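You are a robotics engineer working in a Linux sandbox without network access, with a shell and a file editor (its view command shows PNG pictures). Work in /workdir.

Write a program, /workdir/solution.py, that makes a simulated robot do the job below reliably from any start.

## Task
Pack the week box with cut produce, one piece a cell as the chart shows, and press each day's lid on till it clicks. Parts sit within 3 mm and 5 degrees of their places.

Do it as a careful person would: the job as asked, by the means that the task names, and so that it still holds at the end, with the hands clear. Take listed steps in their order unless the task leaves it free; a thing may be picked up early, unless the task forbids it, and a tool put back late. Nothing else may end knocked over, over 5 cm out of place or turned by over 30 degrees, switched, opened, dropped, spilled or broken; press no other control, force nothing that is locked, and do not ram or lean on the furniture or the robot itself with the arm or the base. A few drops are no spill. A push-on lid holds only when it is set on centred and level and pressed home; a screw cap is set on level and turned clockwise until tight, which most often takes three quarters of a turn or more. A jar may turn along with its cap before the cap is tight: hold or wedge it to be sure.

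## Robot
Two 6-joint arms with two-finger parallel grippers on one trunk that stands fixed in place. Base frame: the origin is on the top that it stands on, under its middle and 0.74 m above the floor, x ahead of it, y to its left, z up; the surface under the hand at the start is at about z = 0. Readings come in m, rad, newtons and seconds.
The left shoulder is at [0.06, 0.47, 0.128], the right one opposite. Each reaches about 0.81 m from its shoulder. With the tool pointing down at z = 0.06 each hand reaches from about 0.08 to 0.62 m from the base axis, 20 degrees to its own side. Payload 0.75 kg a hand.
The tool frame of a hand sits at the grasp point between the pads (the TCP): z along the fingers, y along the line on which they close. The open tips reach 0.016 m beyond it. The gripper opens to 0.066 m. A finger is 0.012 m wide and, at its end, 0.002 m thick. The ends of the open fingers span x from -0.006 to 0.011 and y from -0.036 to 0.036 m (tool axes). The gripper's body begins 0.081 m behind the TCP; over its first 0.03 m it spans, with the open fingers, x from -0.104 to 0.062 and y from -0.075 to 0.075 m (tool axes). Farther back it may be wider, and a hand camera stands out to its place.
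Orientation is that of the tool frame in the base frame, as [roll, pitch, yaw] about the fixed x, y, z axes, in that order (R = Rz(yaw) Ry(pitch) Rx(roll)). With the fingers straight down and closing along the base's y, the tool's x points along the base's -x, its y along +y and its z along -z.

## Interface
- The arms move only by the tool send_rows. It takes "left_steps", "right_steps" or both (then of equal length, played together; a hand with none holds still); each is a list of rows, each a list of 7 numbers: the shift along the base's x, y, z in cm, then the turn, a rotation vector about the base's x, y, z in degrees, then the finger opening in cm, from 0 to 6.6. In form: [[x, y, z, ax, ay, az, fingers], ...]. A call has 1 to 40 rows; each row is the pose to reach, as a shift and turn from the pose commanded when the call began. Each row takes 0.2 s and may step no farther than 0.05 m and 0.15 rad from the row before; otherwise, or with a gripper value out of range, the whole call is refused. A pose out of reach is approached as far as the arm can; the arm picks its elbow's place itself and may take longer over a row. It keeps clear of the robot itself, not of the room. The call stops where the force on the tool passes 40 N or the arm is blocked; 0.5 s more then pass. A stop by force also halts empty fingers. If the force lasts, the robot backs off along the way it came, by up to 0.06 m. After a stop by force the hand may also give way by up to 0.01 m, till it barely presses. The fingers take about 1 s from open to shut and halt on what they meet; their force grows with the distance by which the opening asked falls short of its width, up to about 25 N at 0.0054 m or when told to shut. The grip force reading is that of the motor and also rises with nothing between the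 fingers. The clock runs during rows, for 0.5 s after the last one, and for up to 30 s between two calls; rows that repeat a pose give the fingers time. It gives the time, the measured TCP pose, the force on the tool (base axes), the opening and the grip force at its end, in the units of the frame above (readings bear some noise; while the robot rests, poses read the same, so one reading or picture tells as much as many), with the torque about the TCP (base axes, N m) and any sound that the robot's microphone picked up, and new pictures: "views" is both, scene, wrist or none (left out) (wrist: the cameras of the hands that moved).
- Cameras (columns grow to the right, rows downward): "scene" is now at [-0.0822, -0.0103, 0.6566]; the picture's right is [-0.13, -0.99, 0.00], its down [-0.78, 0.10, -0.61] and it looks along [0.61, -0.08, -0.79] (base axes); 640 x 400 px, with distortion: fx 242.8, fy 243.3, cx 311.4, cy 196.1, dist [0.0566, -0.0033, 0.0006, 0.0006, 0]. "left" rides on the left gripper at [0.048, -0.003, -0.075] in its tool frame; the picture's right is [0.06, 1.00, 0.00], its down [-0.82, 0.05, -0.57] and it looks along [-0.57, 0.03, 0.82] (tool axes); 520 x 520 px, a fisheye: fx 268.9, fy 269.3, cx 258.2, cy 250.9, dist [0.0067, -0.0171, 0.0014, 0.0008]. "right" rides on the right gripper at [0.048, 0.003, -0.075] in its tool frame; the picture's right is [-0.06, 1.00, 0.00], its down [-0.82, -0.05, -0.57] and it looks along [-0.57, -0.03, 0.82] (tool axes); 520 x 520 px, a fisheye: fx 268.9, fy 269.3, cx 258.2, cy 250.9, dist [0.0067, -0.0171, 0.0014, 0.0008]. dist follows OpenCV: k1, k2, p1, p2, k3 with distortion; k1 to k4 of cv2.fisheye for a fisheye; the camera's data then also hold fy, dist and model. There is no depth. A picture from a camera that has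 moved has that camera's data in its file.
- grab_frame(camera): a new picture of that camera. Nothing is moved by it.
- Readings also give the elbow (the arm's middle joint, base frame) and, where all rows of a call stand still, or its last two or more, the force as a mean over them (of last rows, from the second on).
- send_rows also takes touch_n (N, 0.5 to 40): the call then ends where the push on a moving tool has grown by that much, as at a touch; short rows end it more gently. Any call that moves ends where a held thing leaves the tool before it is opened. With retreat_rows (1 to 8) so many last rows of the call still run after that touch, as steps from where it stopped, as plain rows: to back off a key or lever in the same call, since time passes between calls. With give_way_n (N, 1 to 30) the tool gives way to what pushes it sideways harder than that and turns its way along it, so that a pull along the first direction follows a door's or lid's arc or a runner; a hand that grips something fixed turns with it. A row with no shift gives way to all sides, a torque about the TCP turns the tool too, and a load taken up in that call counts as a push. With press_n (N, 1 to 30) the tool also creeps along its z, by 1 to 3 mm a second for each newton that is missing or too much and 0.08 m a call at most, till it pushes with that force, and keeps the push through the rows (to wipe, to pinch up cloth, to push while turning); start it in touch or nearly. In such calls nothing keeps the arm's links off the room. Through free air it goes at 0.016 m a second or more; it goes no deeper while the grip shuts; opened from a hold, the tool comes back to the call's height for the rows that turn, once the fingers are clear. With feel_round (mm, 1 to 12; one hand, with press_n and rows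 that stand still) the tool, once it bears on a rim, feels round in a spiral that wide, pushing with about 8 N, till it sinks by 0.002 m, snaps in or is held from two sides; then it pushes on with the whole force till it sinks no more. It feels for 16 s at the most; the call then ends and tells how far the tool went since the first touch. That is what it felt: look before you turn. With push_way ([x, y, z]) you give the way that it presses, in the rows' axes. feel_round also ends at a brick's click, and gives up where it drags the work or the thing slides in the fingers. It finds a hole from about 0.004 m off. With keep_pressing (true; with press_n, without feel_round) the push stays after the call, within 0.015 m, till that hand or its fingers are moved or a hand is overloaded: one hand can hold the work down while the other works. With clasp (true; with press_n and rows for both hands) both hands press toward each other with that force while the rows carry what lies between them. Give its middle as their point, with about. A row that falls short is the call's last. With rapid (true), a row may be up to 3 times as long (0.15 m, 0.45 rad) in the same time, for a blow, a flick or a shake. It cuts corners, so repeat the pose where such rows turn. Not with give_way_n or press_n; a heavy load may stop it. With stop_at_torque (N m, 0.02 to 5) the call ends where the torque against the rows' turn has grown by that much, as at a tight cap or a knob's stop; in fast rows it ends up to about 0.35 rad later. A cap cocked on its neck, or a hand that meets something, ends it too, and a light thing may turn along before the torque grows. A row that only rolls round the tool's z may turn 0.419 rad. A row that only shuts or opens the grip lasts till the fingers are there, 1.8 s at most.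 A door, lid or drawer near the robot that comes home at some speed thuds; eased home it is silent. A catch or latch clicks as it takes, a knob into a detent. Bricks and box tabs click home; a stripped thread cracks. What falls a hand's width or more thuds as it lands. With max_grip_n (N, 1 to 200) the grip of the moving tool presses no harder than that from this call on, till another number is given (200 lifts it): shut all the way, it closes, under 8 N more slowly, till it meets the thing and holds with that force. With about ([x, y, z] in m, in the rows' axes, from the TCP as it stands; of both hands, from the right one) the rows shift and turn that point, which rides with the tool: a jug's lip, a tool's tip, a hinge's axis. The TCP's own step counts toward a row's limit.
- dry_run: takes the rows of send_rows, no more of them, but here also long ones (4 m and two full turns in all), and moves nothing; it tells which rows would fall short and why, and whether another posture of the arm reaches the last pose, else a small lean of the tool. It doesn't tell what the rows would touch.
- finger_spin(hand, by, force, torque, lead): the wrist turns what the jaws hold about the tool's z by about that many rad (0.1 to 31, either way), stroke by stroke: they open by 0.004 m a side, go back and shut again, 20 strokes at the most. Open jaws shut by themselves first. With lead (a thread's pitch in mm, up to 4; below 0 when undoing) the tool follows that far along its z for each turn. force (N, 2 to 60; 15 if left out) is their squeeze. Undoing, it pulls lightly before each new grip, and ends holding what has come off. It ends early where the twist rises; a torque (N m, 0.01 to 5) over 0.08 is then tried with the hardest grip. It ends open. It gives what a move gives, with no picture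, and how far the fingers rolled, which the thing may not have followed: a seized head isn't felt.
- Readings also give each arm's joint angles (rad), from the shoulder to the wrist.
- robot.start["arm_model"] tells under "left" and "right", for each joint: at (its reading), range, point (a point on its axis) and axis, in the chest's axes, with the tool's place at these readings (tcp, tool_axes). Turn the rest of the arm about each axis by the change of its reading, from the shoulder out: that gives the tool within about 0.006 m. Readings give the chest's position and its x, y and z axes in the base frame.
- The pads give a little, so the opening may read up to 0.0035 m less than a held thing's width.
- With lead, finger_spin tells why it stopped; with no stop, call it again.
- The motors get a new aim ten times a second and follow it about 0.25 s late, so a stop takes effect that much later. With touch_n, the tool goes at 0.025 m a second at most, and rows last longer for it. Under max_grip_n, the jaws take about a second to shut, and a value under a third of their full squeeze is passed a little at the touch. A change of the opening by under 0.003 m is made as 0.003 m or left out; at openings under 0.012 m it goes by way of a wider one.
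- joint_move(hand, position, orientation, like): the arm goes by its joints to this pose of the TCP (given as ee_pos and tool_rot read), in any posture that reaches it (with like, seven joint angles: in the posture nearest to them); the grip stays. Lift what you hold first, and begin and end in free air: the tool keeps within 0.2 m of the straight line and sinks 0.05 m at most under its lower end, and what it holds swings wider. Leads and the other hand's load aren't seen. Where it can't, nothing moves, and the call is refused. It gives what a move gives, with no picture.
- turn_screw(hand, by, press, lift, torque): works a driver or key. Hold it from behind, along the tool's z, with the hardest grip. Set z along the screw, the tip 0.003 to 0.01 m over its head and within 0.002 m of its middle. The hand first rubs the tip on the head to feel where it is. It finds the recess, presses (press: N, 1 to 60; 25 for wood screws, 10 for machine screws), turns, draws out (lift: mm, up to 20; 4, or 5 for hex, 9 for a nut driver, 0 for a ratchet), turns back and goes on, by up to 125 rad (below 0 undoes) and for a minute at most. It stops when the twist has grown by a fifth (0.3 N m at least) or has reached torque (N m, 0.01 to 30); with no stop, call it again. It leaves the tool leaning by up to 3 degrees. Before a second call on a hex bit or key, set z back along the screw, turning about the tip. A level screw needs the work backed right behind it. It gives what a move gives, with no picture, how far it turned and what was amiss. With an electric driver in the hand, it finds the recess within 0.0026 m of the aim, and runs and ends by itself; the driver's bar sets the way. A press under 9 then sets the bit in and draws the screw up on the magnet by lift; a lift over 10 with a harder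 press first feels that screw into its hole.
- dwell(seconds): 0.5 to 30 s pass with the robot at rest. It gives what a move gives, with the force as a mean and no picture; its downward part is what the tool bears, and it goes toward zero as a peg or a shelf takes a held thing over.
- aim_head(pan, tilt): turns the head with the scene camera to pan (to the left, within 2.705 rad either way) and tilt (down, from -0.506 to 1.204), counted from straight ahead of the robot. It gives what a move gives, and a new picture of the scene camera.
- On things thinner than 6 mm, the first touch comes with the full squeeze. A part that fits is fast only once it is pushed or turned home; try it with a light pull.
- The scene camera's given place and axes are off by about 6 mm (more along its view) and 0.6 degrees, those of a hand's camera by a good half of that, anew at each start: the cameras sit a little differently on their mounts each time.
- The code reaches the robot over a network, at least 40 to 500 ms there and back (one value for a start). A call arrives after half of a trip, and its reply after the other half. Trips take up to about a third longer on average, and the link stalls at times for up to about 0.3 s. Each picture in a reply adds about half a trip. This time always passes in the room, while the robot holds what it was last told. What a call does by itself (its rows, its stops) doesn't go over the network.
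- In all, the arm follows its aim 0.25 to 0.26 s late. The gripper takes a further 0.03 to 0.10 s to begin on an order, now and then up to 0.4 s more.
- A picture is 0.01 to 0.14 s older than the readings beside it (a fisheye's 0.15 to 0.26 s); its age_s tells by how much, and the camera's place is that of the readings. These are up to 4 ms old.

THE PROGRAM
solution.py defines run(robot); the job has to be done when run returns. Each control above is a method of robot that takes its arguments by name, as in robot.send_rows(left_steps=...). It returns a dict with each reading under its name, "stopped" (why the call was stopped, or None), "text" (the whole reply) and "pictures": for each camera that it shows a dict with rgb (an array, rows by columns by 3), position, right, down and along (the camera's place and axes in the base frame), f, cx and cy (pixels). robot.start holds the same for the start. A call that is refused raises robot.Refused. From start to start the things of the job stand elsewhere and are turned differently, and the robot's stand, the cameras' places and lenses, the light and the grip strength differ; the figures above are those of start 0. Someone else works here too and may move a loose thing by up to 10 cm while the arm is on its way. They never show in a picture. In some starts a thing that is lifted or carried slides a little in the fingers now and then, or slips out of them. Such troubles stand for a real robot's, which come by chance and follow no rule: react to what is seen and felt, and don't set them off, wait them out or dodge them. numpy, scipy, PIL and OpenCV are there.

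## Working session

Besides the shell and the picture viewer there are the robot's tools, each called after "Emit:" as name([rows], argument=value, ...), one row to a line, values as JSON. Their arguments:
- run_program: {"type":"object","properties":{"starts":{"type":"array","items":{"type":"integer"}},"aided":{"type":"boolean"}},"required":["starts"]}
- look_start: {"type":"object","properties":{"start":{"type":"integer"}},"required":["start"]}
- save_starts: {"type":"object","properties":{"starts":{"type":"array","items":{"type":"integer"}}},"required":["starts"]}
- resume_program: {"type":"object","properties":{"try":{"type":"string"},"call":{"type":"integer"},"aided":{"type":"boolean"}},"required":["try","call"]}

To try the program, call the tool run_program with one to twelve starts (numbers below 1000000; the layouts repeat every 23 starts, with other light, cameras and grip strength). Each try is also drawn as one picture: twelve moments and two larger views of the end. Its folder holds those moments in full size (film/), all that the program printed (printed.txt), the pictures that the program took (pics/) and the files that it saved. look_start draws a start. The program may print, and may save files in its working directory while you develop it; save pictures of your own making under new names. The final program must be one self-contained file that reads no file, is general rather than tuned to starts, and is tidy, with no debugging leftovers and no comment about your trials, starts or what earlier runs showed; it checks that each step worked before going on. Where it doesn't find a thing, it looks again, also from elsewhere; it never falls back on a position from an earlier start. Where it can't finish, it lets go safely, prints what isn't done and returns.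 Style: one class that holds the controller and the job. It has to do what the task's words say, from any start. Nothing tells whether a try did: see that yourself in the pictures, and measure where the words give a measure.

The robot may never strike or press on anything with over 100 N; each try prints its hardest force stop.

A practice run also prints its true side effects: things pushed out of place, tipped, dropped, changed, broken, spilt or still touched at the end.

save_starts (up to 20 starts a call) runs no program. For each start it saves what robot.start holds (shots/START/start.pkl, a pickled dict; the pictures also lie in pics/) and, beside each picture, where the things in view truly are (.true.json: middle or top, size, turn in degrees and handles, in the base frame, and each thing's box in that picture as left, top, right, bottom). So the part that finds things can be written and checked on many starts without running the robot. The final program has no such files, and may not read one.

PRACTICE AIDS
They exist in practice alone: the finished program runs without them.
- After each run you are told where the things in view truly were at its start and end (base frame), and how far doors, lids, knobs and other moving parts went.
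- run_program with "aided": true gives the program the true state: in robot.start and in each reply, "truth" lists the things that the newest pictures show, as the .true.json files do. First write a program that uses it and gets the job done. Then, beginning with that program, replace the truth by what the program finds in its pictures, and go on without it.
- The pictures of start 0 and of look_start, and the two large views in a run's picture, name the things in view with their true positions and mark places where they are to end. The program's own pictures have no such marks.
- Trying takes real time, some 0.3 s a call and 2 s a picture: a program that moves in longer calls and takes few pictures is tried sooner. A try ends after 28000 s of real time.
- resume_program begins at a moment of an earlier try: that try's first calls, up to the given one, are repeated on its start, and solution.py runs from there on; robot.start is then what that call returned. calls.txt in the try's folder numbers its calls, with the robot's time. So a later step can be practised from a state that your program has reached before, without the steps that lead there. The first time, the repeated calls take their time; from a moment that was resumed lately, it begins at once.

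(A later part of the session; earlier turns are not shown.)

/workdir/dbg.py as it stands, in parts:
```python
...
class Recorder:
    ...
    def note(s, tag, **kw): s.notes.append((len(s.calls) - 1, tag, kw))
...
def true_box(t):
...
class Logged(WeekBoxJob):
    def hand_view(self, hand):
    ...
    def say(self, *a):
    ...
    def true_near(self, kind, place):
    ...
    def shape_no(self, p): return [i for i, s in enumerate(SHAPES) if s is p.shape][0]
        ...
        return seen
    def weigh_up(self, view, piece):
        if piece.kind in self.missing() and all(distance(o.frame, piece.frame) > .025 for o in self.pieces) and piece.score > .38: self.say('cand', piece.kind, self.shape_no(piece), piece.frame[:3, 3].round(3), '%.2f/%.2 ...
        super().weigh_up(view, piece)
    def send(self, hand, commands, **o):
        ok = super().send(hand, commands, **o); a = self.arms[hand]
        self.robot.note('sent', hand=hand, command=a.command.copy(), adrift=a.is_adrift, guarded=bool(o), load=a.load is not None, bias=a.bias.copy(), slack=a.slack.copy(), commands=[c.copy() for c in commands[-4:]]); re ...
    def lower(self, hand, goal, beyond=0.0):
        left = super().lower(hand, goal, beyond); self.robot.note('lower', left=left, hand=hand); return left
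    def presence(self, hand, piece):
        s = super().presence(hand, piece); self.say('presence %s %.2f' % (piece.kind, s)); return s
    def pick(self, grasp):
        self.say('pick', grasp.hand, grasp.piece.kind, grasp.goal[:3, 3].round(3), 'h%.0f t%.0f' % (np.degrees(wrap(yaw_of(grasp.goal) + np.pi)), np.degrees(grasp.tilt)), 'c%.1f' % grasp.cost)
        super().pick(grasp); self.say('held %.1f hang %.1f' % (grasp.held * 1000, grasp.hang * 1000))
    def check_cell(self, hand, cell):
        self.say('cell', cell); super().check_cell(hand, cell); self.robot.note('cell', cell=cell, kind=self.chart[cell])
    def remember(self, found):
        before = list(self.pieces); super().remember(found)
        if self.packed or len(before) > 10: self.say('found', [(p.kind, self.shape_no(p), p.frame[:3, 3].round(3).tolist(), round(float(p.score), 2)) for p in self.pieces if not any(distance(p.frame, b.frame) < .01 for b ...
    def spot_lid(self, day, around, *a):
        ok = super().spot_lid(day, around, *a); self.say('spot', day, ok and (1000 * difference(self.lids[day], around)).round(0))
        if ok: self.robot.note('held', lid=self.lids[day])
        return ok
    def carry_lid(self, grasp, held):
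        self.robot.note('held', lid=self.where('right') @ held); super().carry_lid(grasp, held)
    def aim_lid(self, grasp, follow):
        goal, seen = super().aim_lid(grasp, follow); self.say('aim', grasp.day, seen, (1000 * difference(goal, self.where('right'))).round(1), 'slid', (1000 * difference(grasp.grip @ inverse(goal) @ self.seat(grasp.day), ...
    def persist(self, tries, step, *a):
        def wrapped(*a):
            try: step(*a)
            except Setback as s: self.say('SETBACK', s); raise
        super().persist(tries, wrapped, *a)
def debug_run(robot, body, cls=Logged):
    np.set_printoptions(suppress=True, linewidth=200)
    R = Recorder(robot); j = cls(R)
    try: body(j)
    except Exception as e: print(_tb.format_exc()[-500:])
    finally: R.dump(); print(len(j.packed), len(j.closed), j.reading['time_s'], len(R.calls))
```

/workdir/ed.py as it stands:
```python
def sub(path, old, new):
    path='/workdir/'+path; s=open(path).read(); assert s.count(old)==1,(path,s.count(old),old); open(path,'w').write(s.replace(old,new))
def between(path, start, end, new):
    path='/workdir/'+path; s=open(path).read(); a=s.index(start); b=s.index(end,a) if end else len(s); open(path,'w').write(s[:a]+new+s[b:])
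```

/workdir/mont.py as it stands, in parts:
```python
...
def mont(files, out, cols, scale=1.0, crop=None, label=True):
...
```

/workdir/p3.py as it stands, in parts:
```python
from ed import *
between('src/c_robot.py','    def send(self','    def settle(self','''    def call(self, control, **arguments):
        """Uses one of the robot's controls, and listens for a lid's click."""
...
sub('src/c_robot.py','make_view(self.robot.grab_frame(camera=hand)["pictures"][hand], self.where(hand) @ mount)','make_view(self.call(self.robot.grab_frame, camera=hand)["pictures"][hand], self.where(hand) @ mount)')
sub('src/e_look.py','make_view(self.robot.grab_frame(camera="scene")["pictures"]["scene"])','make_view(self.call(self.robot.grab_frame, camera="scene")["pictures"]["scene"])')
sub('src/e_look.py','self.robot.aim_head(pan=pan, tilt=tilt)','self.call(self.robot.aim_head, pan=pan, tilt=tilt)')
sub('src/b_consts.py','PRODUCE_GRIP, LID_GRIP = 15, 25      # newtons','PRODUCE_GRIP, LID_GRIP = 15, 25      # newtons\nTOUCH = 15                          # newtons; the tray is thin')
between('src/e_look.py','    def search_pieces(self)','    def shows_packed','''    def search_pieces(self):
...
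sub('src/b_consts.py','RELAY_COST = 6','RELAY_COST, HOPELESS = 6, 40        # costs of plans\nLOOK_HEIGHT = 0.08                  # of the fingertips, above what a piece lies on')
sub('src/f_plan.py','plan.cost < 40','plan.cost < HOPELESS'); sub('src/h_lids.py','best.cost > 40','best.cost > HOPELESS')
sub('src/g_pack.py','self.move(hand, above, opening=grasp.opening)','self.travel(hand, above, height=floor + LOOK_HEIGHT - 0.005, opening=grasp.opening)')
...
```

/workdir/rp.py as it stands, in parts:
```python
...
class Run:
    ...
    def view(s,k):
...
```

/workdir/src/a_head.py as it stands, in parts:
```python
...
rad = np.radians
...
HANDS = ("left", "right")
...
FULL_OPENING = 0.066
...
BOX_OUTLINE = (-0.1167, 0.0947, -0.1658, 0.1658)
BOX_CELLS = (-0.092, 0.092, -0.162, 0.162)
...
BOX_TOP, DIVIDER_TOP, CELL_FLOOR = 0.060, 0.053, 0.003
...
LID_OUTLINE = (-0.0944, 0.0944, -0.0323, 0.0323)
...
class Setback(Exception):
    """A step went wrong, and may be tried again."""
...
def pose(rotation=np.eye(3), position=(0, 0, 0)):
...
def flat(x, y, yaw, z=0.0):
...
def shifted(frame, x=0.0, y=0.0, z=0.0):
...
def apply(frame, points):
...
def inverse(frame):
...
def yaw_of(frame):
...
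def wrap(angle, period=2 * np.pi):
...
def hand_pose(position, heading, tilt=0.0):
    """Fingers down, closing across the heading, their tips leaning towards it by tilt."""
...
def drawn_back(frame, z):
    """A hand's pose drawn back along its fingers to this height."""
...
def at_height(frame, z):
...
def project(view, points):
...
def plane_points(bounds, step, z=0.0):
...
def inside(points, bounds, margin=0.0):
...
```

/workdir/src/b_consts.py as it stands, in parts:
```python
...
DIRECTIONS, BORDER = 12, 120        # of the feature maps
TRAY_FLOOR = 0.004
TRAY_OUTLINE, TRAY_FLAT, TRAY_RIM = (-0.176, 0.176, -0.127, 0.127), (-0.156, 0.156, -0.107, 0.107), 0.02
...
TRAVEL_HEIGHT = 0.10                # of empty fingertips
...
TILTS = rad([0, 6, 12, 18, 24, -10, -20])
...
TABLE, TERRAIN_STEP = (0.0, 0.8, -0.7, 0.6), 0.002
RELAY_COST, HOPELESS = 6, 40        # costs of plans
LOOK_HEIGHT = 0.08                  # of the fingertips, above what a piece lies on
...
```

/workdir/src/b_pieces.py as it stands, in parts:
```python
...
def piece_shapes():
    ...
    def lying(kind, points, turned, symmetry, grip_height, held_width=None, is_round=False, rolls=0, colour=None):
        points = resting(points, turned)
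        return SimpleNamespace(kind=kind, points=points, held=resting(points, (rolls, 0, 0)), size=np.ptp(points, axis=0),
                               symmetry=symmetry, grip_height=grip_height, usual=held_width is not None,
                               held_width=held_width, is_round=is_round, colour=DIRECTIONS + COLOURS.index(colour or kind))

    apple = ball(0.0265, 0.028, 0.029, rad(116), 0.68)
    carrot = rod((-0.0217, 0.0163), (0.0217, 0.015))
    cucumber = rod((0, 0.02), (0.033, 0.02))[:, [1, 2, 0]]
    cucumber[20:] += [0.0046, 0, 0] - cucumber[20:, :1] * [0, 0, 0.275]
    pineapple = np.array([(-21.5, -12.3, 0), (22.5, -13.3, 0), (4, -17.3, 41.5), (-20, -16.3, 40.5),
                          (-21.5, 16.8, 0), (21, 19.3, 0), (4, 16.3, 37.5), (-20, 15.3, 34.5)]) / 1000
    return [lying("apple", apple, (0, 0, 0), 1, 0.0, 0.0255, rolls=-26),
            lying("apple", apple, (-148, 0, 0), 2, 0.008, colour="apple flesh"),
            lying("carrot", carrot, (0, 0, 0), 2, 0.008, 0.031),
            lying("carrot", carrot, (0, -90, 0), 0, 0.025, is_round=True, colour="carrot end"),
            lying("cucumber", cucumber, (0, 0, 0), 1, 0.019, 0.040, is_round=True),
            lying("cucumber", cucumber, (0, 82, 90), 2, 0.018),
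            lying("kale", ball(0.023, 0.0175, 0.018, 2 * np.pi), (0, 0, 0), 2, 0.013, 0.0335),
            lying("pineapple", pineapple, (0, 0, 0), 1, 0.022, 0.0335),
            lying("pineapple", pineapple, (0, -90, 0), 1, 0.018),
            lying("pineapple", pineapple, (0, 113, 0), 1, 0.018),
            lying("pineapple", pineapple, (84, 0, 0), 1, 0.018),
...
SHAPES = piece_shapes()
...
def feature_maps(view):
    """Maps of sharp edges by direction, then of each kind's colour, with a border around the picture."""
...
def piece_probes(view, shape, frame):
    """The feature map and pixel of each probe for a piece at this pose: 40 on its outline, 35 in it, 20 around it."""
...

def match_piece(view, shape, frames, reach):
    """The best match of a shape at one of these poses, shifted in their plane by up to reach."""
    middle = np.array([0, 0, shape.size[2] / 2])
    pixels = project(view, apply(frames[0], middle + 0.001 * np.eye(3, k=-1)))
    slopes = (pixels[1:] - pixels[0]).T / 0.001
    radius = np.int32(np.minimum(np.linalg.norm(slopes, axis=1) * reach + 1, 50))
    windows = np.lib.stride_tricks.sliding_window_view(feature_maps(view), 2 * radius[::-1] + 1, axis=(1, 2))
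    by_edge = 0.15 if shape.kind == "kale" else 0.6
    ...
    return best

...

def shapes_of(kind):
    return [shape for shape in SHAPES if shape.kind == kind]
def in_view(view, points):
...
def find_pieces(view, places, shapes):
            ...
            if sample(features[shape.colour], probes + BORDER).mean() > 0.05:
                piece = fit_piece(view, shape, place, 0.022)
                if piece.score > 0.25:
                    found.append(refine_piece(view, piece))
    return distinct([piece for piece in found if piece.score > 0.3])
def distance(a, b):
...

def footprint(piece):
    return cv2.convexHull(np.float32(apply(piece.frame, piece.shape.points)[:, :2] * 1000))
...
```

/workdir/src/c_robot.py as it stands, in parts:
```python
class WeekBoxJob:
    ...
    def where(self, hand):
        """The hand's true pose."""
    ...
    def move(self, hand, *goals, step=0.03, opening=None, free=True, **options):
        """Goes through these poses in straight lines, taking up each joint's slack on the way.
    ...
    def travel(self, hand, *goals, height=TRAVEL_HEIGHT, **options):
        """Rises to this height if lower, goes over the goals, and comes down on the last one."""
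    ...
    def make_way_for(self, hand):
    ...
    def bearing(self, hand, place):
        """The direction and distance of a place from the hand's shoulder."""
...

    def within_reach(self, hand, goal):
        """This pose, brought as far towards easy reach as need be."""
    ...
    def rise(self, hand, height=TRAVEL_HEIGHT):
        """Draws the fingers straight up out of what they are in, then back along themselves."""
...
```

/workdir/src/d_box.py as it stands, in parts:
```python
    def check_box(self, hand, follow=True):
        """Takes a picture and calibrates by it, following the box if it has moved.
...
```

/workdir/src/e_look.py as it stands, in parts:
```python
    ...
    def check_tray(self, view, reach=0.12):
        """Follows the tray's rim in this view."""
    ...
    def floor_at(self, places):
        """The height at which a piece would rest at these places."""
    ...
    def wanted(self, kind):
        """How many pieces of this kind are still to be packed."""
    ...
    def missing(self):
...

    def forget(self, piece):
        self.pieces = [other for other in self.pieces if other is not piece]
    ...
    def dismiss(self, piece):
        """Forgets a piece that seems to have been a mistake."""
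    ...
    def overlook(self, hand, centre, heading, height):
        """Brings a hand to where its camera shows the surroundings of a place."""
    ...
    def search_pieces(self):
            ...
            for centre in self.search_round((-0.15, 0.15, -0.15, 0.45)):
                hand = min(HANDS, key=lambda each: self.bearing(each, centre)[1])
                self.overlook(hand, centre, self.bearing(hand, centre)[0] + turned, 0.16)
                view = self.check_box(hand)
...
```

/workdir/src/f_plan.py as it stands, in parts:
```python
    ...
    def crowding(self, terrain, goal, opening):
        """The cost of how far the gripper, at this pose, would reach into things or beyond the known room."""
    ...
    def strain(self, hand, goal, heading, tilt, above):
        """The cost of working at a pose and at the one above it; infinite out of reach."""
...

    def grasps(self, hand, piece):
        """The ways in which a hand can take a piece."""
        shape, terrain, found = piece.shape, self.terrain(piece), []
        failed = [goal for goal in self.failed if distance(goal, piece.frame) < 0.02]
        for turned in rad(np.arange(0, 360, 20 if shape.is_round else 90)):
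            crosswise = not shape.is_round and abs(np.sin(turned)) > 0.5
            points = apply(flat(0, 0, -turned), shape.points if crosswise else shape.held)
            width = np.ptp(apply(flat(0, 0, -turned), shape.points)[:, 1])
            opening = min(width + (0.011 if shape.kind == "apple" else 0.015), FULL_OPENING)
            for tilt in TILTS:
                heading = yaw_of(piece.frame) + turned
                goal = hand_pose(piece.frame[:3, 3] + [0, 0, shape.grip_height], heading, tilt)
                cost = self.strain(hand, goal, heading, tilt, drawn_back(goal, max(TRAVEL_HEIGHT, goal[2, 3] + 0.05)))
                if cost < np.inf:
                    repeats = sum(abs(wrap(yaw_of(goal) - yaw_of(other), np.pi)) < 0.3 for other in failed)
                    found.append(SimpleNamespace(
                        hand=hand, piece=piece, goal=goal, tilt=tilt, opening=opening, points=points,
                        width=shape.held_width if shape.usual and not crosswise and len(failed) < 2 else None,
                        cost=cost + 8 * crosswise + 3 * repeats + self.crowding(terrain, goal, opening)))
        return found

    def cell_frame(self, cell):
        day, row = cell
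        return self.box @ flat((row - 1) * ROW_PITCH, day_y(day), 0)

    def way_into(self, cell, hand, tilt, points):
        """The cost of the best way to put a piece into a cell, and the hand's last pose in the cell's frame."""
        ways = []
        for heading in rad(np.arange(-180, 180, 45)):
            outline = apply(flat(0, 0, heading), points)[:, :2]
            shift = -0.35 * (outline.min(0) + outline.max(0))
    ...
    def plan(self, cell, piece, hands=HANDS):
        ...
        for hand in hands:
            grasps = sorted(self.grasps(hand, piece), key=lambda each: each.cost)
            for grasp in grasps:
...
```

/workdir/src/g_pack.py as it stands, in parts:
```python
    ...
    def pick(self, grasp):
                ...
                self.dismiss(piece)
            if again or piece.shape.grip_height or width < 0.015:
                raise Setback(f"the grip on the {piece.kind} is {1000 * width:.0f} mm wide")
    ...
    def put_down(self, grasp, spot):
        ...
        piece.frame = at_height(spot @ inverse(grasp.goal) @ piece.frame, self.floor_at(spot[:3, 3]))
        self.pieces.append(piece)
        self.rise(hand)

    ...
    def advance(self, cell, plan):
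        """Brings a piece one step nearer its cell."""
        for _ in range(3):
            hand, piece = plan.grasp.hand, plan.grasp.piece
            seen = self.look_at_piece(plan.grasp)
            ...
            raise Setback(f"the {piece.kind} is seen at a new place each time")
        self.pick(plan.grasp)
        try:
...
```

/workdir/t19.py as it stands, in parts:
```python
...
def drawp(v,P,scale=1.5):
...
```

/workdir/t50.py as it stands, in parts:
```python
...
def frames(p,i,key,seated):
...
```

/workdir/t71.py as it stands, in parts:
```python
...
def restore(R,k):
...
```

View /workdir/v/a.png

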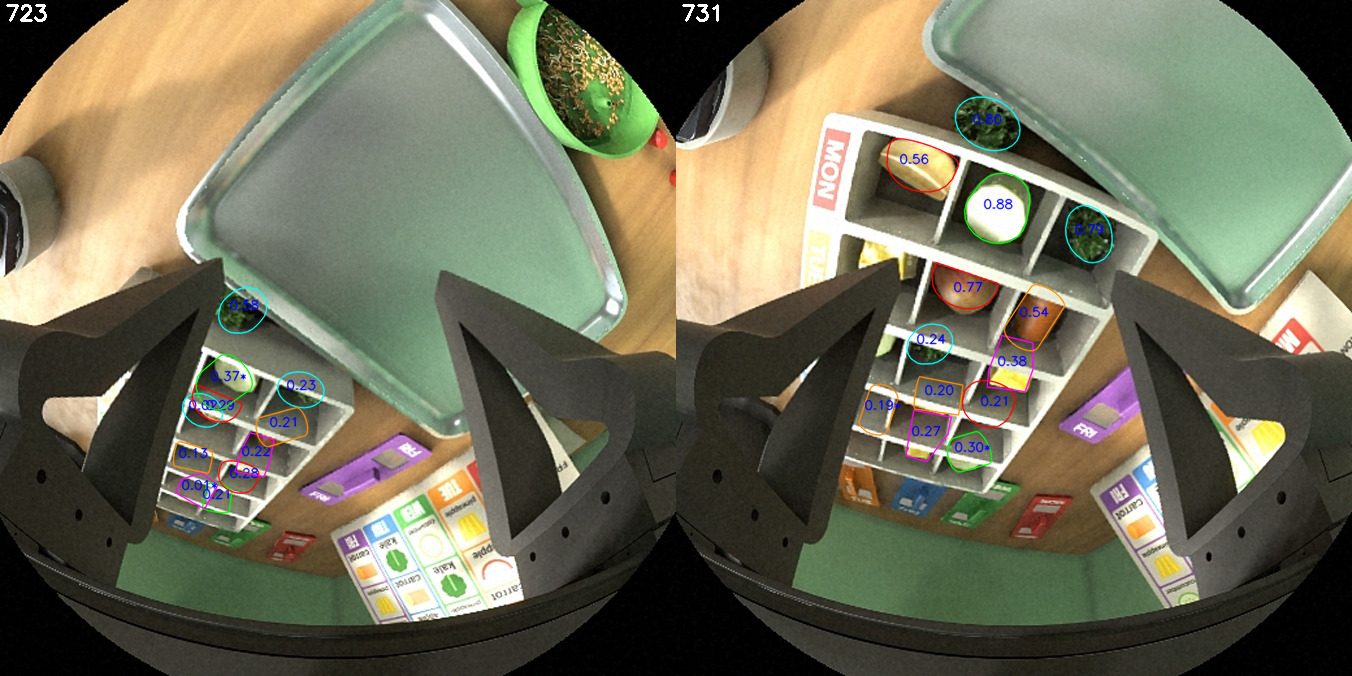

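```bash
cd /workdir && sed -n 60,100p src/b_pieces.py; cat bm.sh; cat t65.py | head -60
```

```text
    for rows in PRODUCE_COLOURS.values():
        *limits, usual = (np.float32(np.interp(np.arange(256), GREEN_LEVELS, column))[level] for column in zip(*rows))
        colours.append(usual * ramp(np.minimum(red - limits[0], limits[1] - red), -6, 0)
                       * ramp(np.minimum(yellow - limits[2], limits[3] - yellow), -12, 0))
    return colours


def feature_maps(view):
    """Maps of sharp edges by direction, then of each kind's colour, with a border around the picture."""
    if not hasattr(view, "features"):
        image = view.log @ np.float32([[0.5, 0.9, 0.4], [0.5, -0.9, 0.4], [0.5, 0, -0.8]])
        gx, gy = (cv2.Sobel(image, cv2.CV_32F, k, 1 - k, scale=1 / 8) for k in (1, 0))
        xx, xy, yy = ((a * b).sum(2) for a, b in ((gx, gx), (gx, gy), (gy, gy)))
        background = cv2.medianBlur(np.uint8(np.minimum(np.sqrt(xx + yy) * 1000, 255)), 11) / np.float32(1000)
        maps = []
        for angle in np.arange(DIRECTIONS, dtype=np.float32) * np.pi / DIRECTIONS:
            c, s = np.cos(angle), np.sin(angle)
            across = np.maximum(c * c * xx + 2 * c * s * xy + s * s * yy, 0)
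            sharp = np.sqrt(across) - np.sqrt(np.maximum(xx + yy - across, 0)) - 0.8 * background
            maps.append(cv2.GaussianBlur(cv2.dilate(ramp(sharp, 0.004, 0.04), np.ones((3, 3))), (0, 0), 1))
        colours = produce_colours(cv2.GaussianBlur(view.rgb / view.white, (0, 0), 1))
        xx, xy, yy = (cv2.GaussianBlur(each, (0, 0), 2) for each in (xx, xy, yy))
        frilly = np.sqrt(np.maximum(xx + yy - np.hypot(xx - yy, 2 * xy), 0) / 2)
        colours[COLOURS.index("kale")] *= ramp(frilly - np.median(frilly[view.mask > 0]), 0.005, 0.021)
        maps += [cv2.GaussianBlur(colour, (0, 0), 2) for colour in colours]
        view.features = np.pad(np.float32(np.array(maps) * view.mask), ((0, 0), (BORDER, BORDER), (BORDER, BORDER)))
    return view.features


def piece_probes(view, shape, frame):
    """The feature map and pixel of each probe for a piece at this pose: 40 on its outline, 35 in it, 20 around it."""
    hull = cv2.convexHull(np.float32(project(view, apply(frame, shape.points))))[:, 0]
    hull = np.vstack([hull, hull[:1]])
    way = np.r_[0, np.cumsum(np.linalg.norm(np.diff(hull, axis=0), axis=1))]
    outline = np.stack([np.interp(np.arange(40) / 40 * way[-1], way, hull[:, k]) for k in (0, 1)], 1)
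    along = np.roll(outline, -1, 0) - np.roll(outline, 1, 0)
    directions = np.int32(np.round(np.arctan2(along[:, 0], -along[:, 1]) / np.pi * DIRECTIONS)) % DIRECTIONS
    middle = outline.mean(0)
    rings = [middle + (outline[::every] - middle) * scale for every, scale in ((1, 1), (2, 0.87), (4, 0.6), (8, 0.3), (2, 1.2))]
    return np.r_[directions, np.full(55, shape.colour)], np.vstack(rings)

export OMP_NUM_THREADS=1 OPENBLAS_NUM_THREADS=1
for m in "$@"; do python3 t62.py $m 0 & python3 t62.py $m 1; wait; done; python3 t63.py "$@"
from t19 import *
import rp
model=sys.argv[1]
if os.path.exists('m_%s.py'%model): exec(open('m_%s.py'%model).read(),rp.__dict__)
G=rp.__dict__
D=pickle.load(open('col0.pkl','rb'))+pickle.load(open('col1.pkl','rb')); D.sort(key=lambda d:(d['run'],d['k']))
O=pickle.load(open('bm_%s_0.pkl'%model,'rb'))+pickle.load(open('bm_%s_1.pkl'%model,'rb')); ims=[]
def crop(v,b,txt):
    im=drawp(v,[b],1.0); c=project(v,apply(b.frame,[0,0,.02])); im=cv2.copyMakeBorder(im,90,90,90,90,0)
    x,y=np.clip(np.int32(c),0,519); im=im[y:y+180,x:x+180].copy(); cv2.putText(im,txt,(2,12),0,.4,(255,255,255),1); return im
if sys.argv[2]=='low':
  for k in KINDS:
    for o in sorted([o for o in O if o[0]=='tray' and o[1]==k],key=lambda o:o[2])[:8]:
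        rec=D[o[4]]; v=Run(rec['run']).view(rec['k']); v.white=np.float32(rec['white'])
        B=[G['best_piece'](v,G['shapes_of'](k),np.r_[p['centre'][:2],.004],.012) for p in rec['pieces'] if p['ok'] and p['kind']==k and not p['inbox']]
        ims.append(crop(v,min(B,key=lambda b:abs(b.score-o[2])),rec['run'][5:]+' %d'%rec['k']))
else:
    for o in sorted([o for o in O if o[0] in('false','wrong')],key=lambda o:-o[2])[:32]:
        rec=D[o[4]]; v=Run(rec['run']).view(rec['k']); s=G['SHAPES'][o[5]]
        ims.append(crop(v,SimpleNamespace(shape=s,kind=s.kind,frame=o[6],score=o[2]),rec['run'][5:]+' %d'%rec['k']))
mont(ims,'v/a.png',8,1)
```

```bash
cd /workdir && cp -r src src_v2 && python3 - <<'E'
from ed import *
p='src/b_pieces.py'
between(p,"def match_piece(view, shape","def shapes_of",'''def match_scores(view, shape, frame, shifts):
    """How well a view shows a shape at this pose, moved over the table by each of these shifts."""
    features, (maps, probes) = feature_maps(view), piece_probes(view, shape, frame)
    pixels = project(view, apply(frame, [0, 0, shape.size[2] / 2]) + 0.001 * np.eye(3, k=-1))
    steps = np.int32(np.round(np.clip(shifts @ (pixels[1:] - pixels[0]) / 0.001, -50, 50)))
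    columns, rows = np.int32(np.round(np.clip(probes + BORDER, 50, np.array(features.shape[:0:-1]) - 51))).T
    values = features.take(np.ravel_multi_index((maps, rows, columns), features.shape)[:, None] + steps @ [1, features.shape[2]])
    all_round = np.sqrt(values[:40].reshape(8, 5, -1).mean(1)).mean(0) ** 2
    colour = np.maximum(values[40:75].mean(0) - 0.5 * values[75:].mean(0), 0)
    by_edge = 0.15 if shape.kind == "kale" else 0.6
    return all_round ** by_edge * colour ** (1 - by_edge) * (1 if shape.usual else 0.9)


def match_piece(views, shape, frames, reach):
    """The best match in these views of a shape at one of these poses, moved by up to reach."""
    shifts = plane_points((-reach, reach, -reach, reach), min(reach / 8, 0.0014)).reshape(-1, 3)[:, :2]
    scores = np.mean([[match_scores(view, shape, frame, shifts) for frame in frames] for view in views], axis=0)
    frame, shift = np.unravel_index(scores.argmax(), scores.shape)
    return SimpleNamespace(shape=shape, kind=shape.kind, score=scores.max(), frame=shifted(frames[frame], *shifts[shift]),
                           is_examined=len(views) > 1)


def fit_piece(views, shape, place, reach):
    """The best match of a shape that rests within reach of this place."""
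    yaws = np.arange(0, 360 / shape.symmetry, 15) if shape.symmetry else [0]
    return match_piece(views, shape, [flat(place[0], place[1], rad(yaw), place[2]) for yaw in yaws], reach)


def refine_piece(views, piece):
    turns = (0, -5, 5, -10, 10) if piece.shape.symmetry else (0,)
    return match_piece(views, piece.shape, [piece.frame @ flat(0, 0, rad(by)) for by in turns], 0.004)


def best_piece(views, shapes, places, reach):
    return max((refine_piece(views, fit_piece(views, shape, place, reach)) for shape in shapes for place in places),
               key=lambda each: each.score)


''')
sub(p,"piece = fit_piece(view, shape, place, 0.022)","piece = fit_piece([view], shape, place, 0.022)")
sub(p,"found.append(refine_piece(view, piece))","found.append(refine_piece([view], piece))")
sub(p,'''            lying("apple", apple, (-148, 0, 0), 2, 0.008, colour="apple flesh"),
''','''            lying("apple", apple, (-148, 0, 0), 2, 0.008, colour="apple flesh"),
''')
E
grep -n "def plane_points" -A8 src/a_head.py; cat > t72.py <<'E'
from t19 import *
import rp
R=Run('024_start57'); G=rp.__dict__
def table(ks,place):
    V=[R.view(k) for k in ks]; t=time.time()
    B=[best_piece(V,[s],[np.array(place)],.02) for s in SHAPES+EXTRA]
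    print(ks,' '.join('%d:%.2f'%(i,b.score) for i,b in enumerate(B) if b.score>.3),'%.1fs'%(time.time()-t))
    b=max(B,key=lambda b:b.score); print('   ',b.frame[:3,3].round(3),np.degrees(yaw_of(b.frame)).round(0)); return V,b
import copy
def rolled(d):
    s=copy.copy(SHAPES[1]); P=s.points@Rotation.from_euler('x',d,degrees=True).as_matrix().T; s.points=P-np.r_[(P.min(0)+P.max(0))[:2]/2,P[:,2].min()]; s.symmetry=1; s.size=np.ptp(s.points,axis=0); return s
EXTRA=[rolled(10),rolled(20),rolled(30)]
for ks in ([153],[158],[160],[167],[153,158,160],[151,158,167]): V,b=table(ks,[.2,.153,.004])
ims=[drawp(v,[b],1.2) for v in V]
for ks in ([193],[195],[233],[193,195,237],[233,237,239]): V,b=table(ks,[.18,.27,.004])
ims+=[drawp(v,[b],1.2) for v in V]; mont(ims,'v/a.png',3,1)
E
python3 t72.py
```

```text
216:def plane_points(bounds, step, z=0.0):
217-    x, y = np.meshgrid(np.arange(bounds[0], bounds[1] + step / 2, step),
218-                       np.arange(bounds[2], bounds[3] + step / 2, step), indexing="ij")
219-    return np.stack([x, y, np.full_like(x, z)], -1)
220-
221-
222-def hide(view, points):
223-    """Masks what lies behind the hull of these points, given in the camera's frame."""
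224-    hull = cv2.convexHull(np.int32(lens(view, points).reshape(-1, 2)))
[153] 0:0.60 1:0.50 2:0.34 4:0.58 5:0.43 7:0.50 8:0.34 9:0.38 10:0.36 11:0.34 12:0.40 13:0.58 14:0.66 15:0.60 0.4s
    [0.208 0.151 0.004] 30.0
[158] 0:0.77 1:0.63 2:0.32 3:0.39 4:0.61 5:0.45 7:0.57 8:0.47 9:0.46 10:0.44 11:0.45 12:0.35 13:0.65 14:0.67 15:0.63 0.4s
    [0.202 0.145 0.004] -135.0
[160] 0:0.41 1:0.41 2:0.50 4:0.32 5:0.31 7:0.46 8:0.35 9:0.36 10:0.31 11:0.35 12:0.40 13:0.56 14:0.63 15:0.64 0.3s
    [0.205 0.152 0.004] 35.0
[167] 0:0.47 1:0.42 2:0.47 4:0.36 5:0.32 7:0.57 8:0.35 9:0.38 10:0.37 11:0.35 12:0.47 13:0.54 14:0.61 15:0.57 0.4s
    [0.205 0.151 0.004] 30.0
[153, 158, 160] 0:0.48 1:0.49 2:0.32 4:0.43 5:0.33 7:0.33 9:0.32 11:0.32 13:0.57 14:0.63 15:0.57 1.2s
    [0.208 0.151 0.004] 30.0
[151, 158, 167] 0:0.43 1:0.50 2:0.35 4:0.45 5:0.37 7:0.45 8:0.35 9:0.38 10:0.35 11:0.34 12:0.32 13:0.60 14:0.64 15:0.57 1.5s
    [0.207 0.151 0.004] 30.0
[193] 0:0.51 1:0.49 2:0.33 4:0.38 5:0.36 7:0.30 12:0.33 13:0.50 14:0.49 15:0.48 0.5s
    [0.184 0.266 0.004] 100.0
[195] 0:0.36 4:0.34 7:0.31 0.4s
    [0.192 0.261 0.004] -85.0
[233] 0:0.67 1:0.59 2:0.43 3:0.45 4:0.58 5:0.50 7:0.40 8:0.40 9:0.49 10:0.43 11:0.40 12:0.47 13:0.59 14:0.58 15:0.57 0.4s
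    [0.185 0.269 0.004] 105.0
[193, 195, 237] 0:0.48 1:0.42 4:0.39 5:0.31 7:0.31 13:0.42 14:0.42 15:0.41 1.3s
    [0.185 0.267 0.004] 95.0
[233, 237, 239] 0:0.55 1:0.59 2:0.45 3:0.34 4:0.53 5:0.47 7:0.41 8:0.42 9:0.43 10:0.35 11:0.41 12:0.36 13:0.58 14:0.54 15:0.56 1.3s
    [0.187 0.27  0.004] 105.0
```

View /workdir/v/a.png

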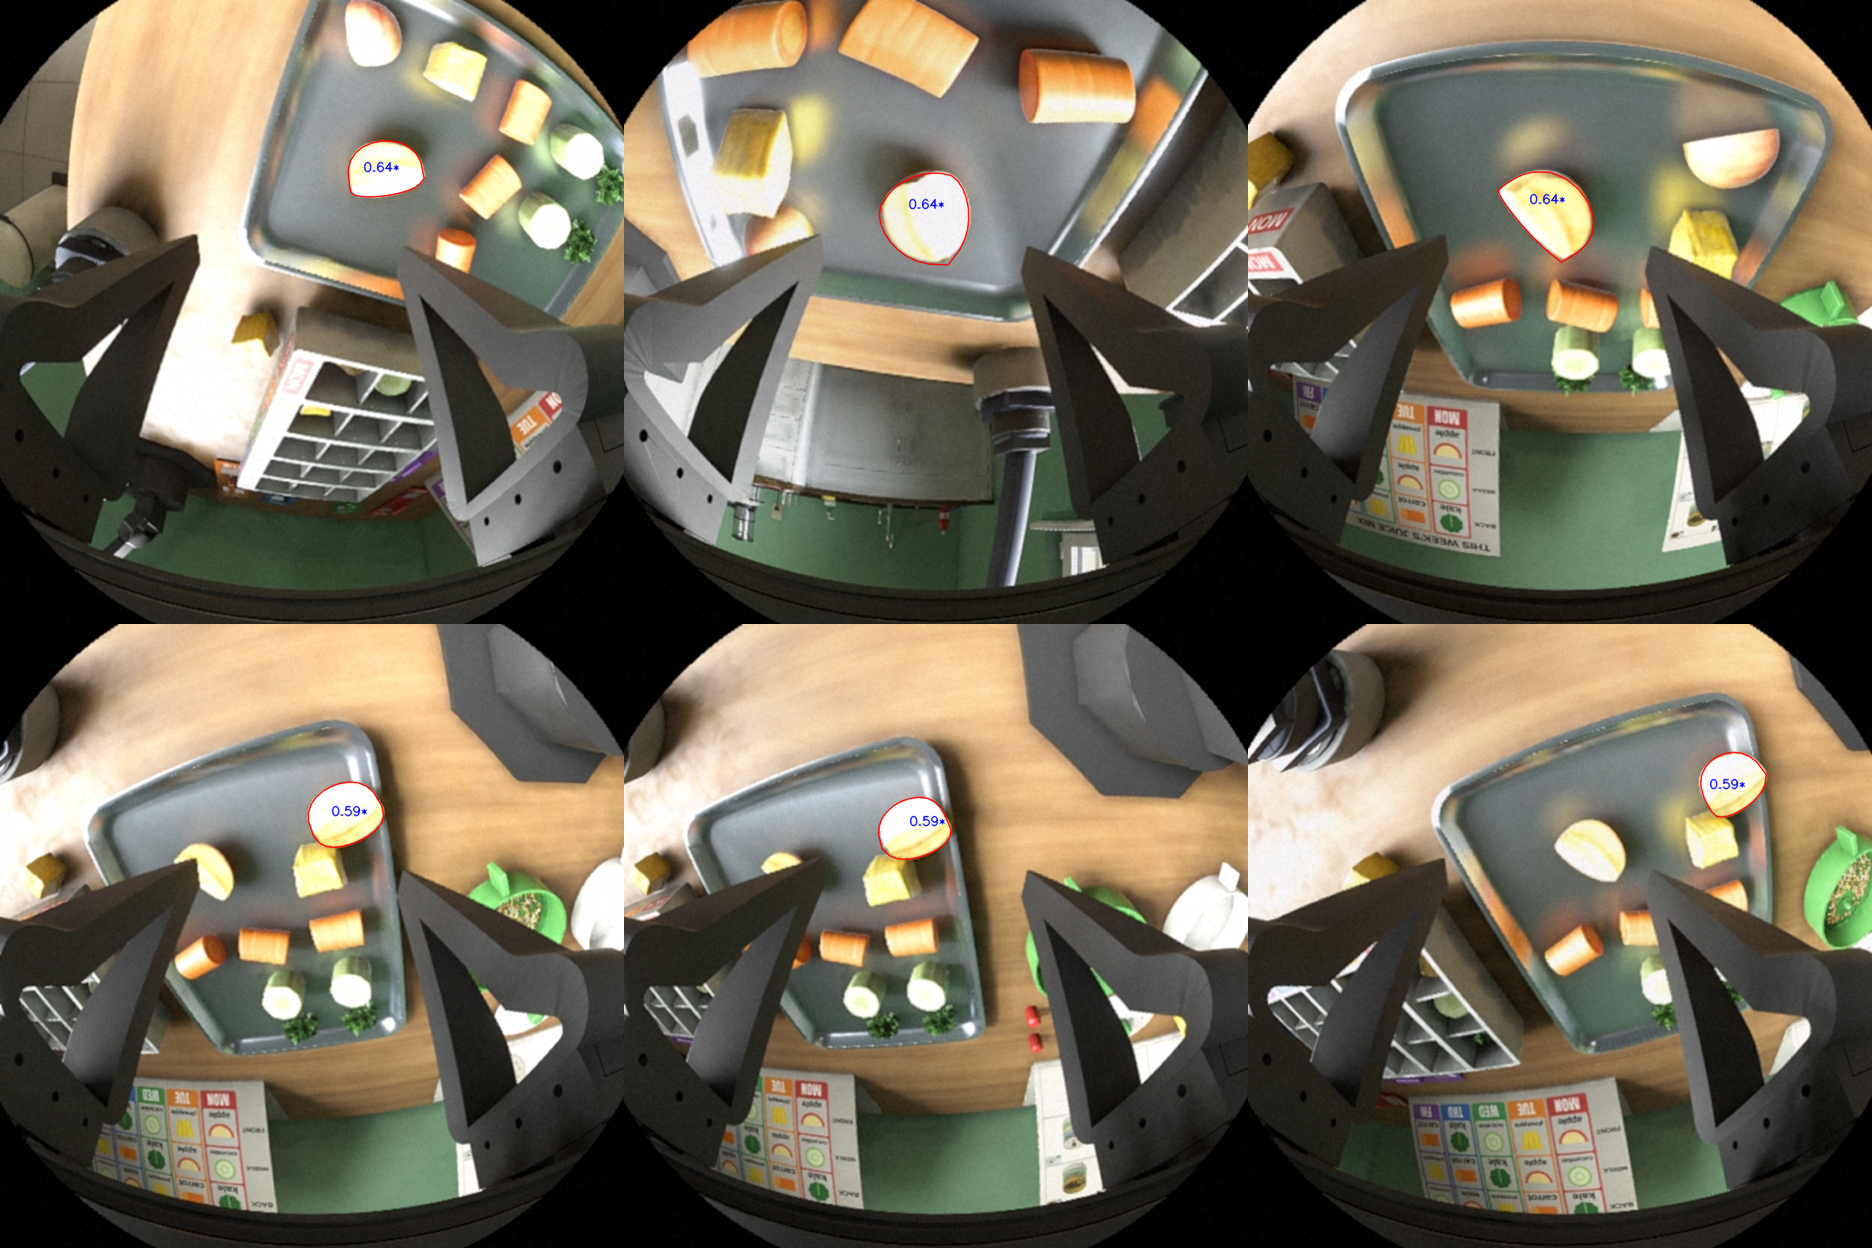

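```bash
cd /workdir && python3 - <<'E'
from ed import *
p='src/b_pieces.py'
sub(p,'''            lying("apple", apple, (-148, 0, 0), 2, 0.008, colour="apple flesh"),
''','''            lying("apple", apple, (-148, 0, 0), 2, 0.008, colour="apple flesh"),
            lying("apple", apple, (-129, 0, 0), 1, 0.008, colour="apple flesh"),
''')
p='src/e_look.py'
between(p,"    def weigh_up(",None,'''    def weigh_up(self, view, piece):
        """Takes a match for a known piece, or for a missing one if a closer look bears that out."""
        for other in self.pieces:
            if other.kind == piece.kind and distance(other.frame, piece.frame) < 0.025:
                if piece.score > 0.6 and distance(other.frame, piece.frame) > 0.006:
                    self.note_piece(piece)
                return
        sight = apply(inverse(self.box), np.linspace(piece.frame[:3, 3] + [0, 0, 0.018], view.frame[:3, 3], 60))
        behind_box = not inside(sight[0], BOX_CELLS) and (inside(sight, BOX_OUTLINE) & (sight[:, 2] < BOX_TOP + 0.02)).any()
        if piece.kind in self.missing() and piece.score > max(self.least_score(piece), 0.72 * behind_box):
            self.examine(piece)

    def least_score(self, piece):
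        """How clear a match has to be at its place. Packed pieces, lids and other things can pass for loose pieces."""
        place = piece.frame[:3, 3]
        if any(self.chart[cell] == piece.kind and distance(self.cell_frame(cell), piece.frame) < 0.04 for cell in self.packed):
            return np.inf
        if any(inside(apply(inverse(lid), place), LID_OUTLINE, 0.012) for lid in self.lids.values()):
            least = 0.72
        elif apply(inverse(self.tray), place)[1] > TRAY_OUTLINE[3]:
            least = 0.62
        else:
            least = 0.4 if self.floor_at(place) == TRAY_FLOOR else 0.48
        return least + 0.08 * sum(np.linalg.norm(place[:2] - other[:2]) < 0.02 for other in self.phantoms)

    def examine(self, piece):
        """Looks at a doubtful piece from three sides and notes what lies there. Gives that, or None."""
        place, views = piece.frame[:3, 3], []
        hand = self.nearer_hand(place)
        for heading in self.bearing(hand, place)[0] + rad([-70, 0, 70]):
            self.overlook(hand, place - [0.02 * np.cos(heading), 0.02 * np.sin(heading), 0], heading, place[2] + 0.1)
            views.append(self.check_box(hand))
        self.forget(piece)
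        heights = np.arange(0.025, 0.065, 0.007) if place[2] > TRAY_FLOOR + 0.01 else [self.floor_at(place)]
        shapes = [shape for shape in SHAPES if shape.usual or shape.kind == piece.kind or shape.kind in self.missing()]
        seen = best_piece(views, shapes, [np.r_[place[:2], z] for z in heights], 0.02)
        if seen.score < self.least_score(seen) - 0.04 or not self.wanted(seen.kind):
            return self.dismiss(piece)
        self.note_piece(seen)
        return seen

    def shows_packed(self, view, cell):
        """Whether this view shows the right kind of piece on the floor of a cell."""
        floor = apply(self.cell_frame(cell), [0, 0, CELL_FLOOR])
        return (view.shows_box and distance(view.frame, pose(position=floor)) < 0.1 and in_view(view, floor)[0]
                and best_piece([view], shapes_of(self.chart[cell]), [floor], 0.012).score > 0.4)

    def look_at_piece(self, grasp):
        """Brings the hand above a grasp and looks at its piece. Gives it as it lies now, or None."""
        hand, piece, place = grasp.hand, grasp.piece, grasp.piece.frame[:3, 3]
        self.make_way_for(hand)
        self.travel(hand, drawn_back(grasp.goal, place[2] + LOOK_HEIGHT), opening=FULL_OPENING)
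        view = self.check_box(hand)
        self.check_tray(view, reach=0)
        if piece.is_examined:
            seen = refine_piece([view], piece)
            is_clear = seen.score > 0.45
        else:
            seen = best_piece([view], [shape for shape in SHAPES if shape.usual or shape.kind == piece.kind], [place], 0.014)
            is_clear = seen.shape is piece.shape and seen.score > 0.5
        if not is_clear:
            return self.examine(piece)
        self.note_piece(seen)
        return seen
''')
sub(p,'''    def forget(self, piece):''','''    def note_piece(self, piece):
        """Puts a piece in the place of those that were thought to lie there."""
        self.pieces = [other for other in self.pieces if not overlap(other, piece)] + [piece]

    def forget(self, piece):''')
sub(p,"""                hand = min(HANDS, key=lambda each: self.bearing(each, centre)[1])
""","""                hand = self.nearer_hand(centre)
""")
sub('src/c_robot.py','''    def within_reach(self''','''    def nearer_hand(self, place):
        return min(HANDS, key=lambda hand: self.bearing(hand, place)[1])

    def within_reach(self''')
p='src/b_pieces.py'
between(p,"def footprint(piece)",None,'''def overlap(*pieces):
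    """Whether two matches can't both be there."""
    outlines = [cv2.convexHull(np.float32(apply(piece.frame, piece.shape.points)[:, :2] * 1000)) for piece in pieces]
    return cv2.intersectConvexConvex(*outlines)[0] > 150


def distinct(pieces):
    """The best of each group of matches that overlap."""
    kept = []
    for piece in sorted(pieces, key=lambda each: -each.score):
        if not any(overlap(piece, other) for other in kept):
            kept.append(piece)
    return kept
''')
E
grep -n "look_at_piece\|refine_piece\|best_piece\|fit_piece\|least_score" src/*.py dbg.py | grep -v "def " | cut -c1-150
```

```text
src/b_pieces.py:137:    return max((refine_piece(views, fit_piece(views, shape, place, reach)) for shape in shapes for place in places),
src/b_pieces.py:156:                piece = fit_piece([view], shape, place, 0.022)
src/b_pieces.py:158:                    found.append(refine_piece([view], piece))
src/e_look.py:152:        if piece.kind in self.missing() and piece.score > max(self.least_score(piece), 0.72 * behind_box):
src/e_look.py:178:        seen = best_piece(views, shapes, [np.r_[place[:2], z] for z in heights], 0.02)
src/e_look.py:179:        if seen.score < self.least_score(seen) - 0.04 or not self.wanted(seen.kind):
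src/e_look.py:188:                and best_piece([view], shapes_of(self.chart[cell]), [floor], 0.012).score > 0.4)
src/e_look.py:198:            seen = refine_piece([view], piece)
src/e_look.py:201:            seen = best_piece([view], [shape for shape in SHAPES if shape.usual or shape.kind == piece.kind], [place], 0.014)
src/g_pack.py:40:        return refine_piece(self.hand_view(hand), piece).score
src/g_pack.py:114:            seen = self.look_at_piece(plan.grasp)
dbg.py:45:        seen = super().look_at_piece(grasp); hand, piece = grasp.hand, grasp.piece
dbg.py:51:        if piece.kind in self.missing() and all(distance(o.frame, piece.frame) > .025 for o in self.pieces) and piece.score > .38: self.say(
```

```bash
cd /workdir && python3 - <<'E'
from ed import *
p='src/b_pieces.py'
sub(p,'''    """Whether two matches can't both be there."""''','''    """The area, in square mm, that two matches share."""''')
sub(p,"intersectConvexConvex(*outlines)[0] > 150","intersectConvexConvex(*outlines)[0]")
sub(p,"if not any(overlap(piece, other) for other in kept):","if all(overlap(piece, other) < 130 for other in kept):")
p='src/e_look.py'
sub(p,"if not overlap(other, piece)] + [piece]","if overlap(other, piece) < 400] + [piece]")
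sub(p,"""            seen = refine_piece([view], piece)
            is_clear = seen.score > 0.45
""","""            seen = refine_piece([view], piece)
            seen.is_examined, is_clear = True, seen.score > 0.45
""")
sub(p,"""            return self.examine(piece)
        self.note_piece(seen)
""","""            return self.examine(piece)
        self.forget(piece)
        self.note_piece(seen)
""")
sub(p,"""                if piece.score > 0.6 and distance(other.frame, piece.frame) > 0.006:
                    self.note_piece(piece)
""","""                if piece.score > 0.6 and distance(other.frame, piece.frame) > 0.008:
                    self.pieces[self.pieces.index(other)] = piece
""") if 0 else None
sub(p,"""        for other in self.pieces:
            if other.kind == piece.kind and distance(other.frame, piece.frame) < 0.025:
                if piece.score > 0.6 and distance(other.frame, piece.frame) > 0.006:
                    self.note_piece(piece)
                return
""","""        for other in self.pieces:
            if other.kind == piece.kind and distance(other.frame, piece.frame) < 0.025:
                if piece.score > 0.6 and distance(other.frame, piece.frame) > 0.008:
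                    other.shape, other.frame, other.is_examined = piece.shape, piece.frame, False
                return
""")
p='src/g_pack.py'
between(p,"        for _ in range(3):\n            hand, piece = plan.grasp.hand","        self.pick(plan.grasp)",'''        hand, kind = plan.grasp.hand, plan.grasp.piece.kind
        seen = self.look_at_piece(plan.grasp)
        if seen is None or seen.kind != kind:
            raise Setback(f"the {kind} isn't where it was")
        plan = self.plan(cell, seen, [hand])
        if plan is None:
            raise Setback(f"the {hand} hand can't take the {kind} as it lies")
''')
sub(p,"""        self.forget(piece)
        if self.presence(hand, piece) < 0.25:
            self.dismiss(piece)
            raise Setback(f"the {piece.kind} isn't under the fingers")
        self.failed.append(goal)
        for again in range(2):
            if piece.shape.grip_height:
                self.lower(hand, goal)
            else:       # to be held well, it has to be taken at the very bottom
                self.lower(hand, goal, beyond=0.004 + 0.002 * again)
                self.move(hand, at_height(goal, self.where(hand)[2, 3] + 0.0005), free=False)
""","""        self.forget(piece)
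        self.failed.append(goal)
        if self.presence(hand, piece) < 0.33 * piece.score:
            raise Setback(f"the {piece.kind} isn't under the fingers")
        at_bottom = goal[2, 3] < floor + 0.001
        for again in range(2):
            self.lower(hand, goal, beyond=at_bottom * (0.004 + 0.002 * again))
            if at_bottom:
                self.move(hand, at_height(goal, self.where(hand)[2, 3] + 0.0005), free=False)
""")
sub(p,"if again or piece.shape.grip_height or width < 0.015:","if again or not at_bottom or width < 0.015:")
sub(p,"refine_piece(self.hand_view(hand), piece)","refine_piece([self.hand_view(hand)], piece)")
sub(p,"""        self.pieces.append(piece)
        self.rise(hand)""","""        piece.is_examined = False
        self.pieces.append(piece)
        self.rise(hand)""")
p='src/f_plan.py'
between(p,"    def grasps(self","    def cell_frame",'''    def grasps(self, hand, piece):
        """The ways in which a hand can take a piece, the best first: squarely and low, else askew or higher up."""
        shape, terrain = piece.shape, self.terrain(piece)
        for angle, lifts, play in ((20 if shape.is_round else 90, [0], shape.play), (15, [0, 0.009, 0.018], 0.009)):
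            heights = [shape.grip_height + lift for lift in lifts if shape.grip_height + lift < shape.size[2] - 0.006]
            found = [self.grasp(hand, piece, terrain, play, *way) for way in product(rad(range(0, 360, angle)), TILTS, heights)]
            found = sorted((grasp for grasp in found if grasp.cost < np.inf), key=lambda grasp: grasp.cost)
            if not found or found[0].cost < AWKWARD:
                break
        return found

    def grasp(self, hand, piece, terrain, play, turned, tilt, height):
        """The grasp of a piece at this turn against it, tilt and height, with so much play between the open fingers."""
        shape, heading = piece.shape, yaw_of(piece.frame) + turned
        goal = hand_pose(piece.frame[:3, 3] + [0, 0, height], heading, tilt)
        askew = 0 if shape.is_round else wrap(turned, np.pi / 2)
        crosswise = not shape.is_round and abs(np.sin(turned - askew)) > 0.5
        width = np.ptp(apply(flat(0, 0, -turned), shape.points)[:, 1])
        opening = min(width + play, FULL_OPENING)
        failed = [other for other in self.failed if distance(other, goal) < 0.02]
        repeats = sum(abs(wrap(yaw_of(goal) - yaw_of(other), np.pi)) < 0.3 for other in failed)
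        cost = 8 * crosswise + 15 * abs(askew) + 600 * (height - shape.grip_height) + 3 * repeats
        cost += self.strain(hand, goal, heading, tilt, drawn_back(goal, max(TRAVEL_HEIGHT, goal[2, 3] + 0.05)))
        is_plain = shape.usual and not crosswise and abs(askew) < 0.1 and height == shape.grip_height and len(failed) < 2
        return SimpleNamespace(
            hand=hand, piece=piece, goal=goal, tilt=tilt, opening=opening, width=shape.held_width if is_plain else None,
            points=apply(flat(0, 0, askew - turned), shape.points if crosswise else shape.held),
            cost=cost + self.crowding(terrain, goal, opening) if cost < np.inf else cost)

''')
sub(p,"grasps = sorted(self.grasps(hand, piece), key=lambda each: each.cost)","grasps = self.grasps(hand, piece)")
sub('src/b_consts.py',"RELAY_COST, HOPELESS = 6, 40        #","RELAY_COST, AWKWARD, HOPELESS = 6, 12, 40       #")
p='src/b_pieces.py'
sub(p,"held_width=held_width, is_round=is_round, colour","held_width=held_width, is_round=is_round, play=0.011 if kind == \"apple\" else 0.015,\n                               colour")
p='dbg.py'
between(p,"    def look_at_piece(","    def send(",'''    def vs_truth(self, seen):
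        t = self.true_near(seen.kind, seen.frame[:3, 3])
        if t is None: return 'no truth'
        self.robot.note('vs', kind=seen.kind, shape=self.shape_no(seen), frame=seen.frame, score=seen.score, truth=t, box=self.box, tbox=true_box(self.robot.truth), examined=seen.is_examined)
        tb = true_box(self.robot.truth); c = np.array(t['centre'])
        return 'true %.0f t%d' % (1000 * np.linalg.norm(c[:2] - seen.frame[:2, 3]), t['tilt'])
    def look_at_piece(self, grasp):
        n = len(self.robot.calls); seen = super().look_at_piece(grasp); hand, piece = grasp.hand, grasp.piece
        if len(self.robot.calls) - n < 6 and seen: self.say('look', hand, piece.kind, '%s %.2f off %.0f' % ('' if seen.shape.usual else '*%d' % self.shape_no(seen), seen.score, 1000 * distance(seen.frame, piece.frame)), self.vs_truth(seen))
        return seen
    def examine(self, piece):
        seen = super().examine(piece)
        self.say('exam', piece.kind, '%d %.2f' % (self.shape_no(piece), piece.score), piece.frame[:3, 3].round(3), '>', seen and '%d %.2f %s' % (self.shape_no(seen), seen.score, self.vs_truth(seen))); return seen
''')
E
cat > t73.py <<'E'
from t71 import *
R=Run('025_start61'); j=restore(R,731)
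for sh,x,y,yaw,z in ((7,.222,.03,40,0),(7,.222,.03,5,0),(3,.222,.035,60,0),(5,.222,.035,0,0),(0,.222,.035,30,0),(8,.222,.035,30,0),(5,.24,-.02,0,.039),(7,.24,-.02,0,.046),(3,.24,-.02,0,.046)):
    s=SHAPES[sh]; p=SimpleNamespace(shape=s,kind=s.kind,frame=flat(x,y,rad(yaw),z),score=1); t=time.time(); pl=j.plan((3,0),p)
    print(s.kind,yaw,'%.1fs'%(time.time()-t),pl and ('%.1f %.1f'%(pl.cost,pl.grasp.cost),pl.grasp.hand,round(np.degrees(wrap(yaw_of(pl.grasp.goal)+np.pi))),round(np.degrees(pl.grasp.tilt)),pl.grasp.goal[2,3].round(3),pl.spot is not None))
E
python3 t73.py
```

```text
kale 40 3.6s ('27.0 17.5', 'left', -80, 24, np.float64(0.013), True)
kale 5 2.0s ('18.4 9.3', 'left', -85, 18, np.float64(0.013), True)
carrot 60 3.8s ('18.4 9.2', 'left', -90, 18, np.float64(0.008), True)
cucumber 0 1.8s ('5.7 5.4', 'right', 90, 0, np.float64(0.028), False)
apple 30 5.4s ('28.4 16.6', 'left', -75, 24, np.float64(0.0), True)
pineapple 30 4.0s ('22.3 21.3', 'right', 90, 0, np.float64(0.031), False)
cucumber 0 2.7s ('5.6 5.4', 'right', 45, 0, np.float64(0.067), False)
kale 0 2.4s ('5.8 5.8', 'right', 0, 0, np.float64(0.068), False)
carrot 0 3.9s ('9.0 8.8', 'right', 0, 0, np.float64(0.063), False)
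```

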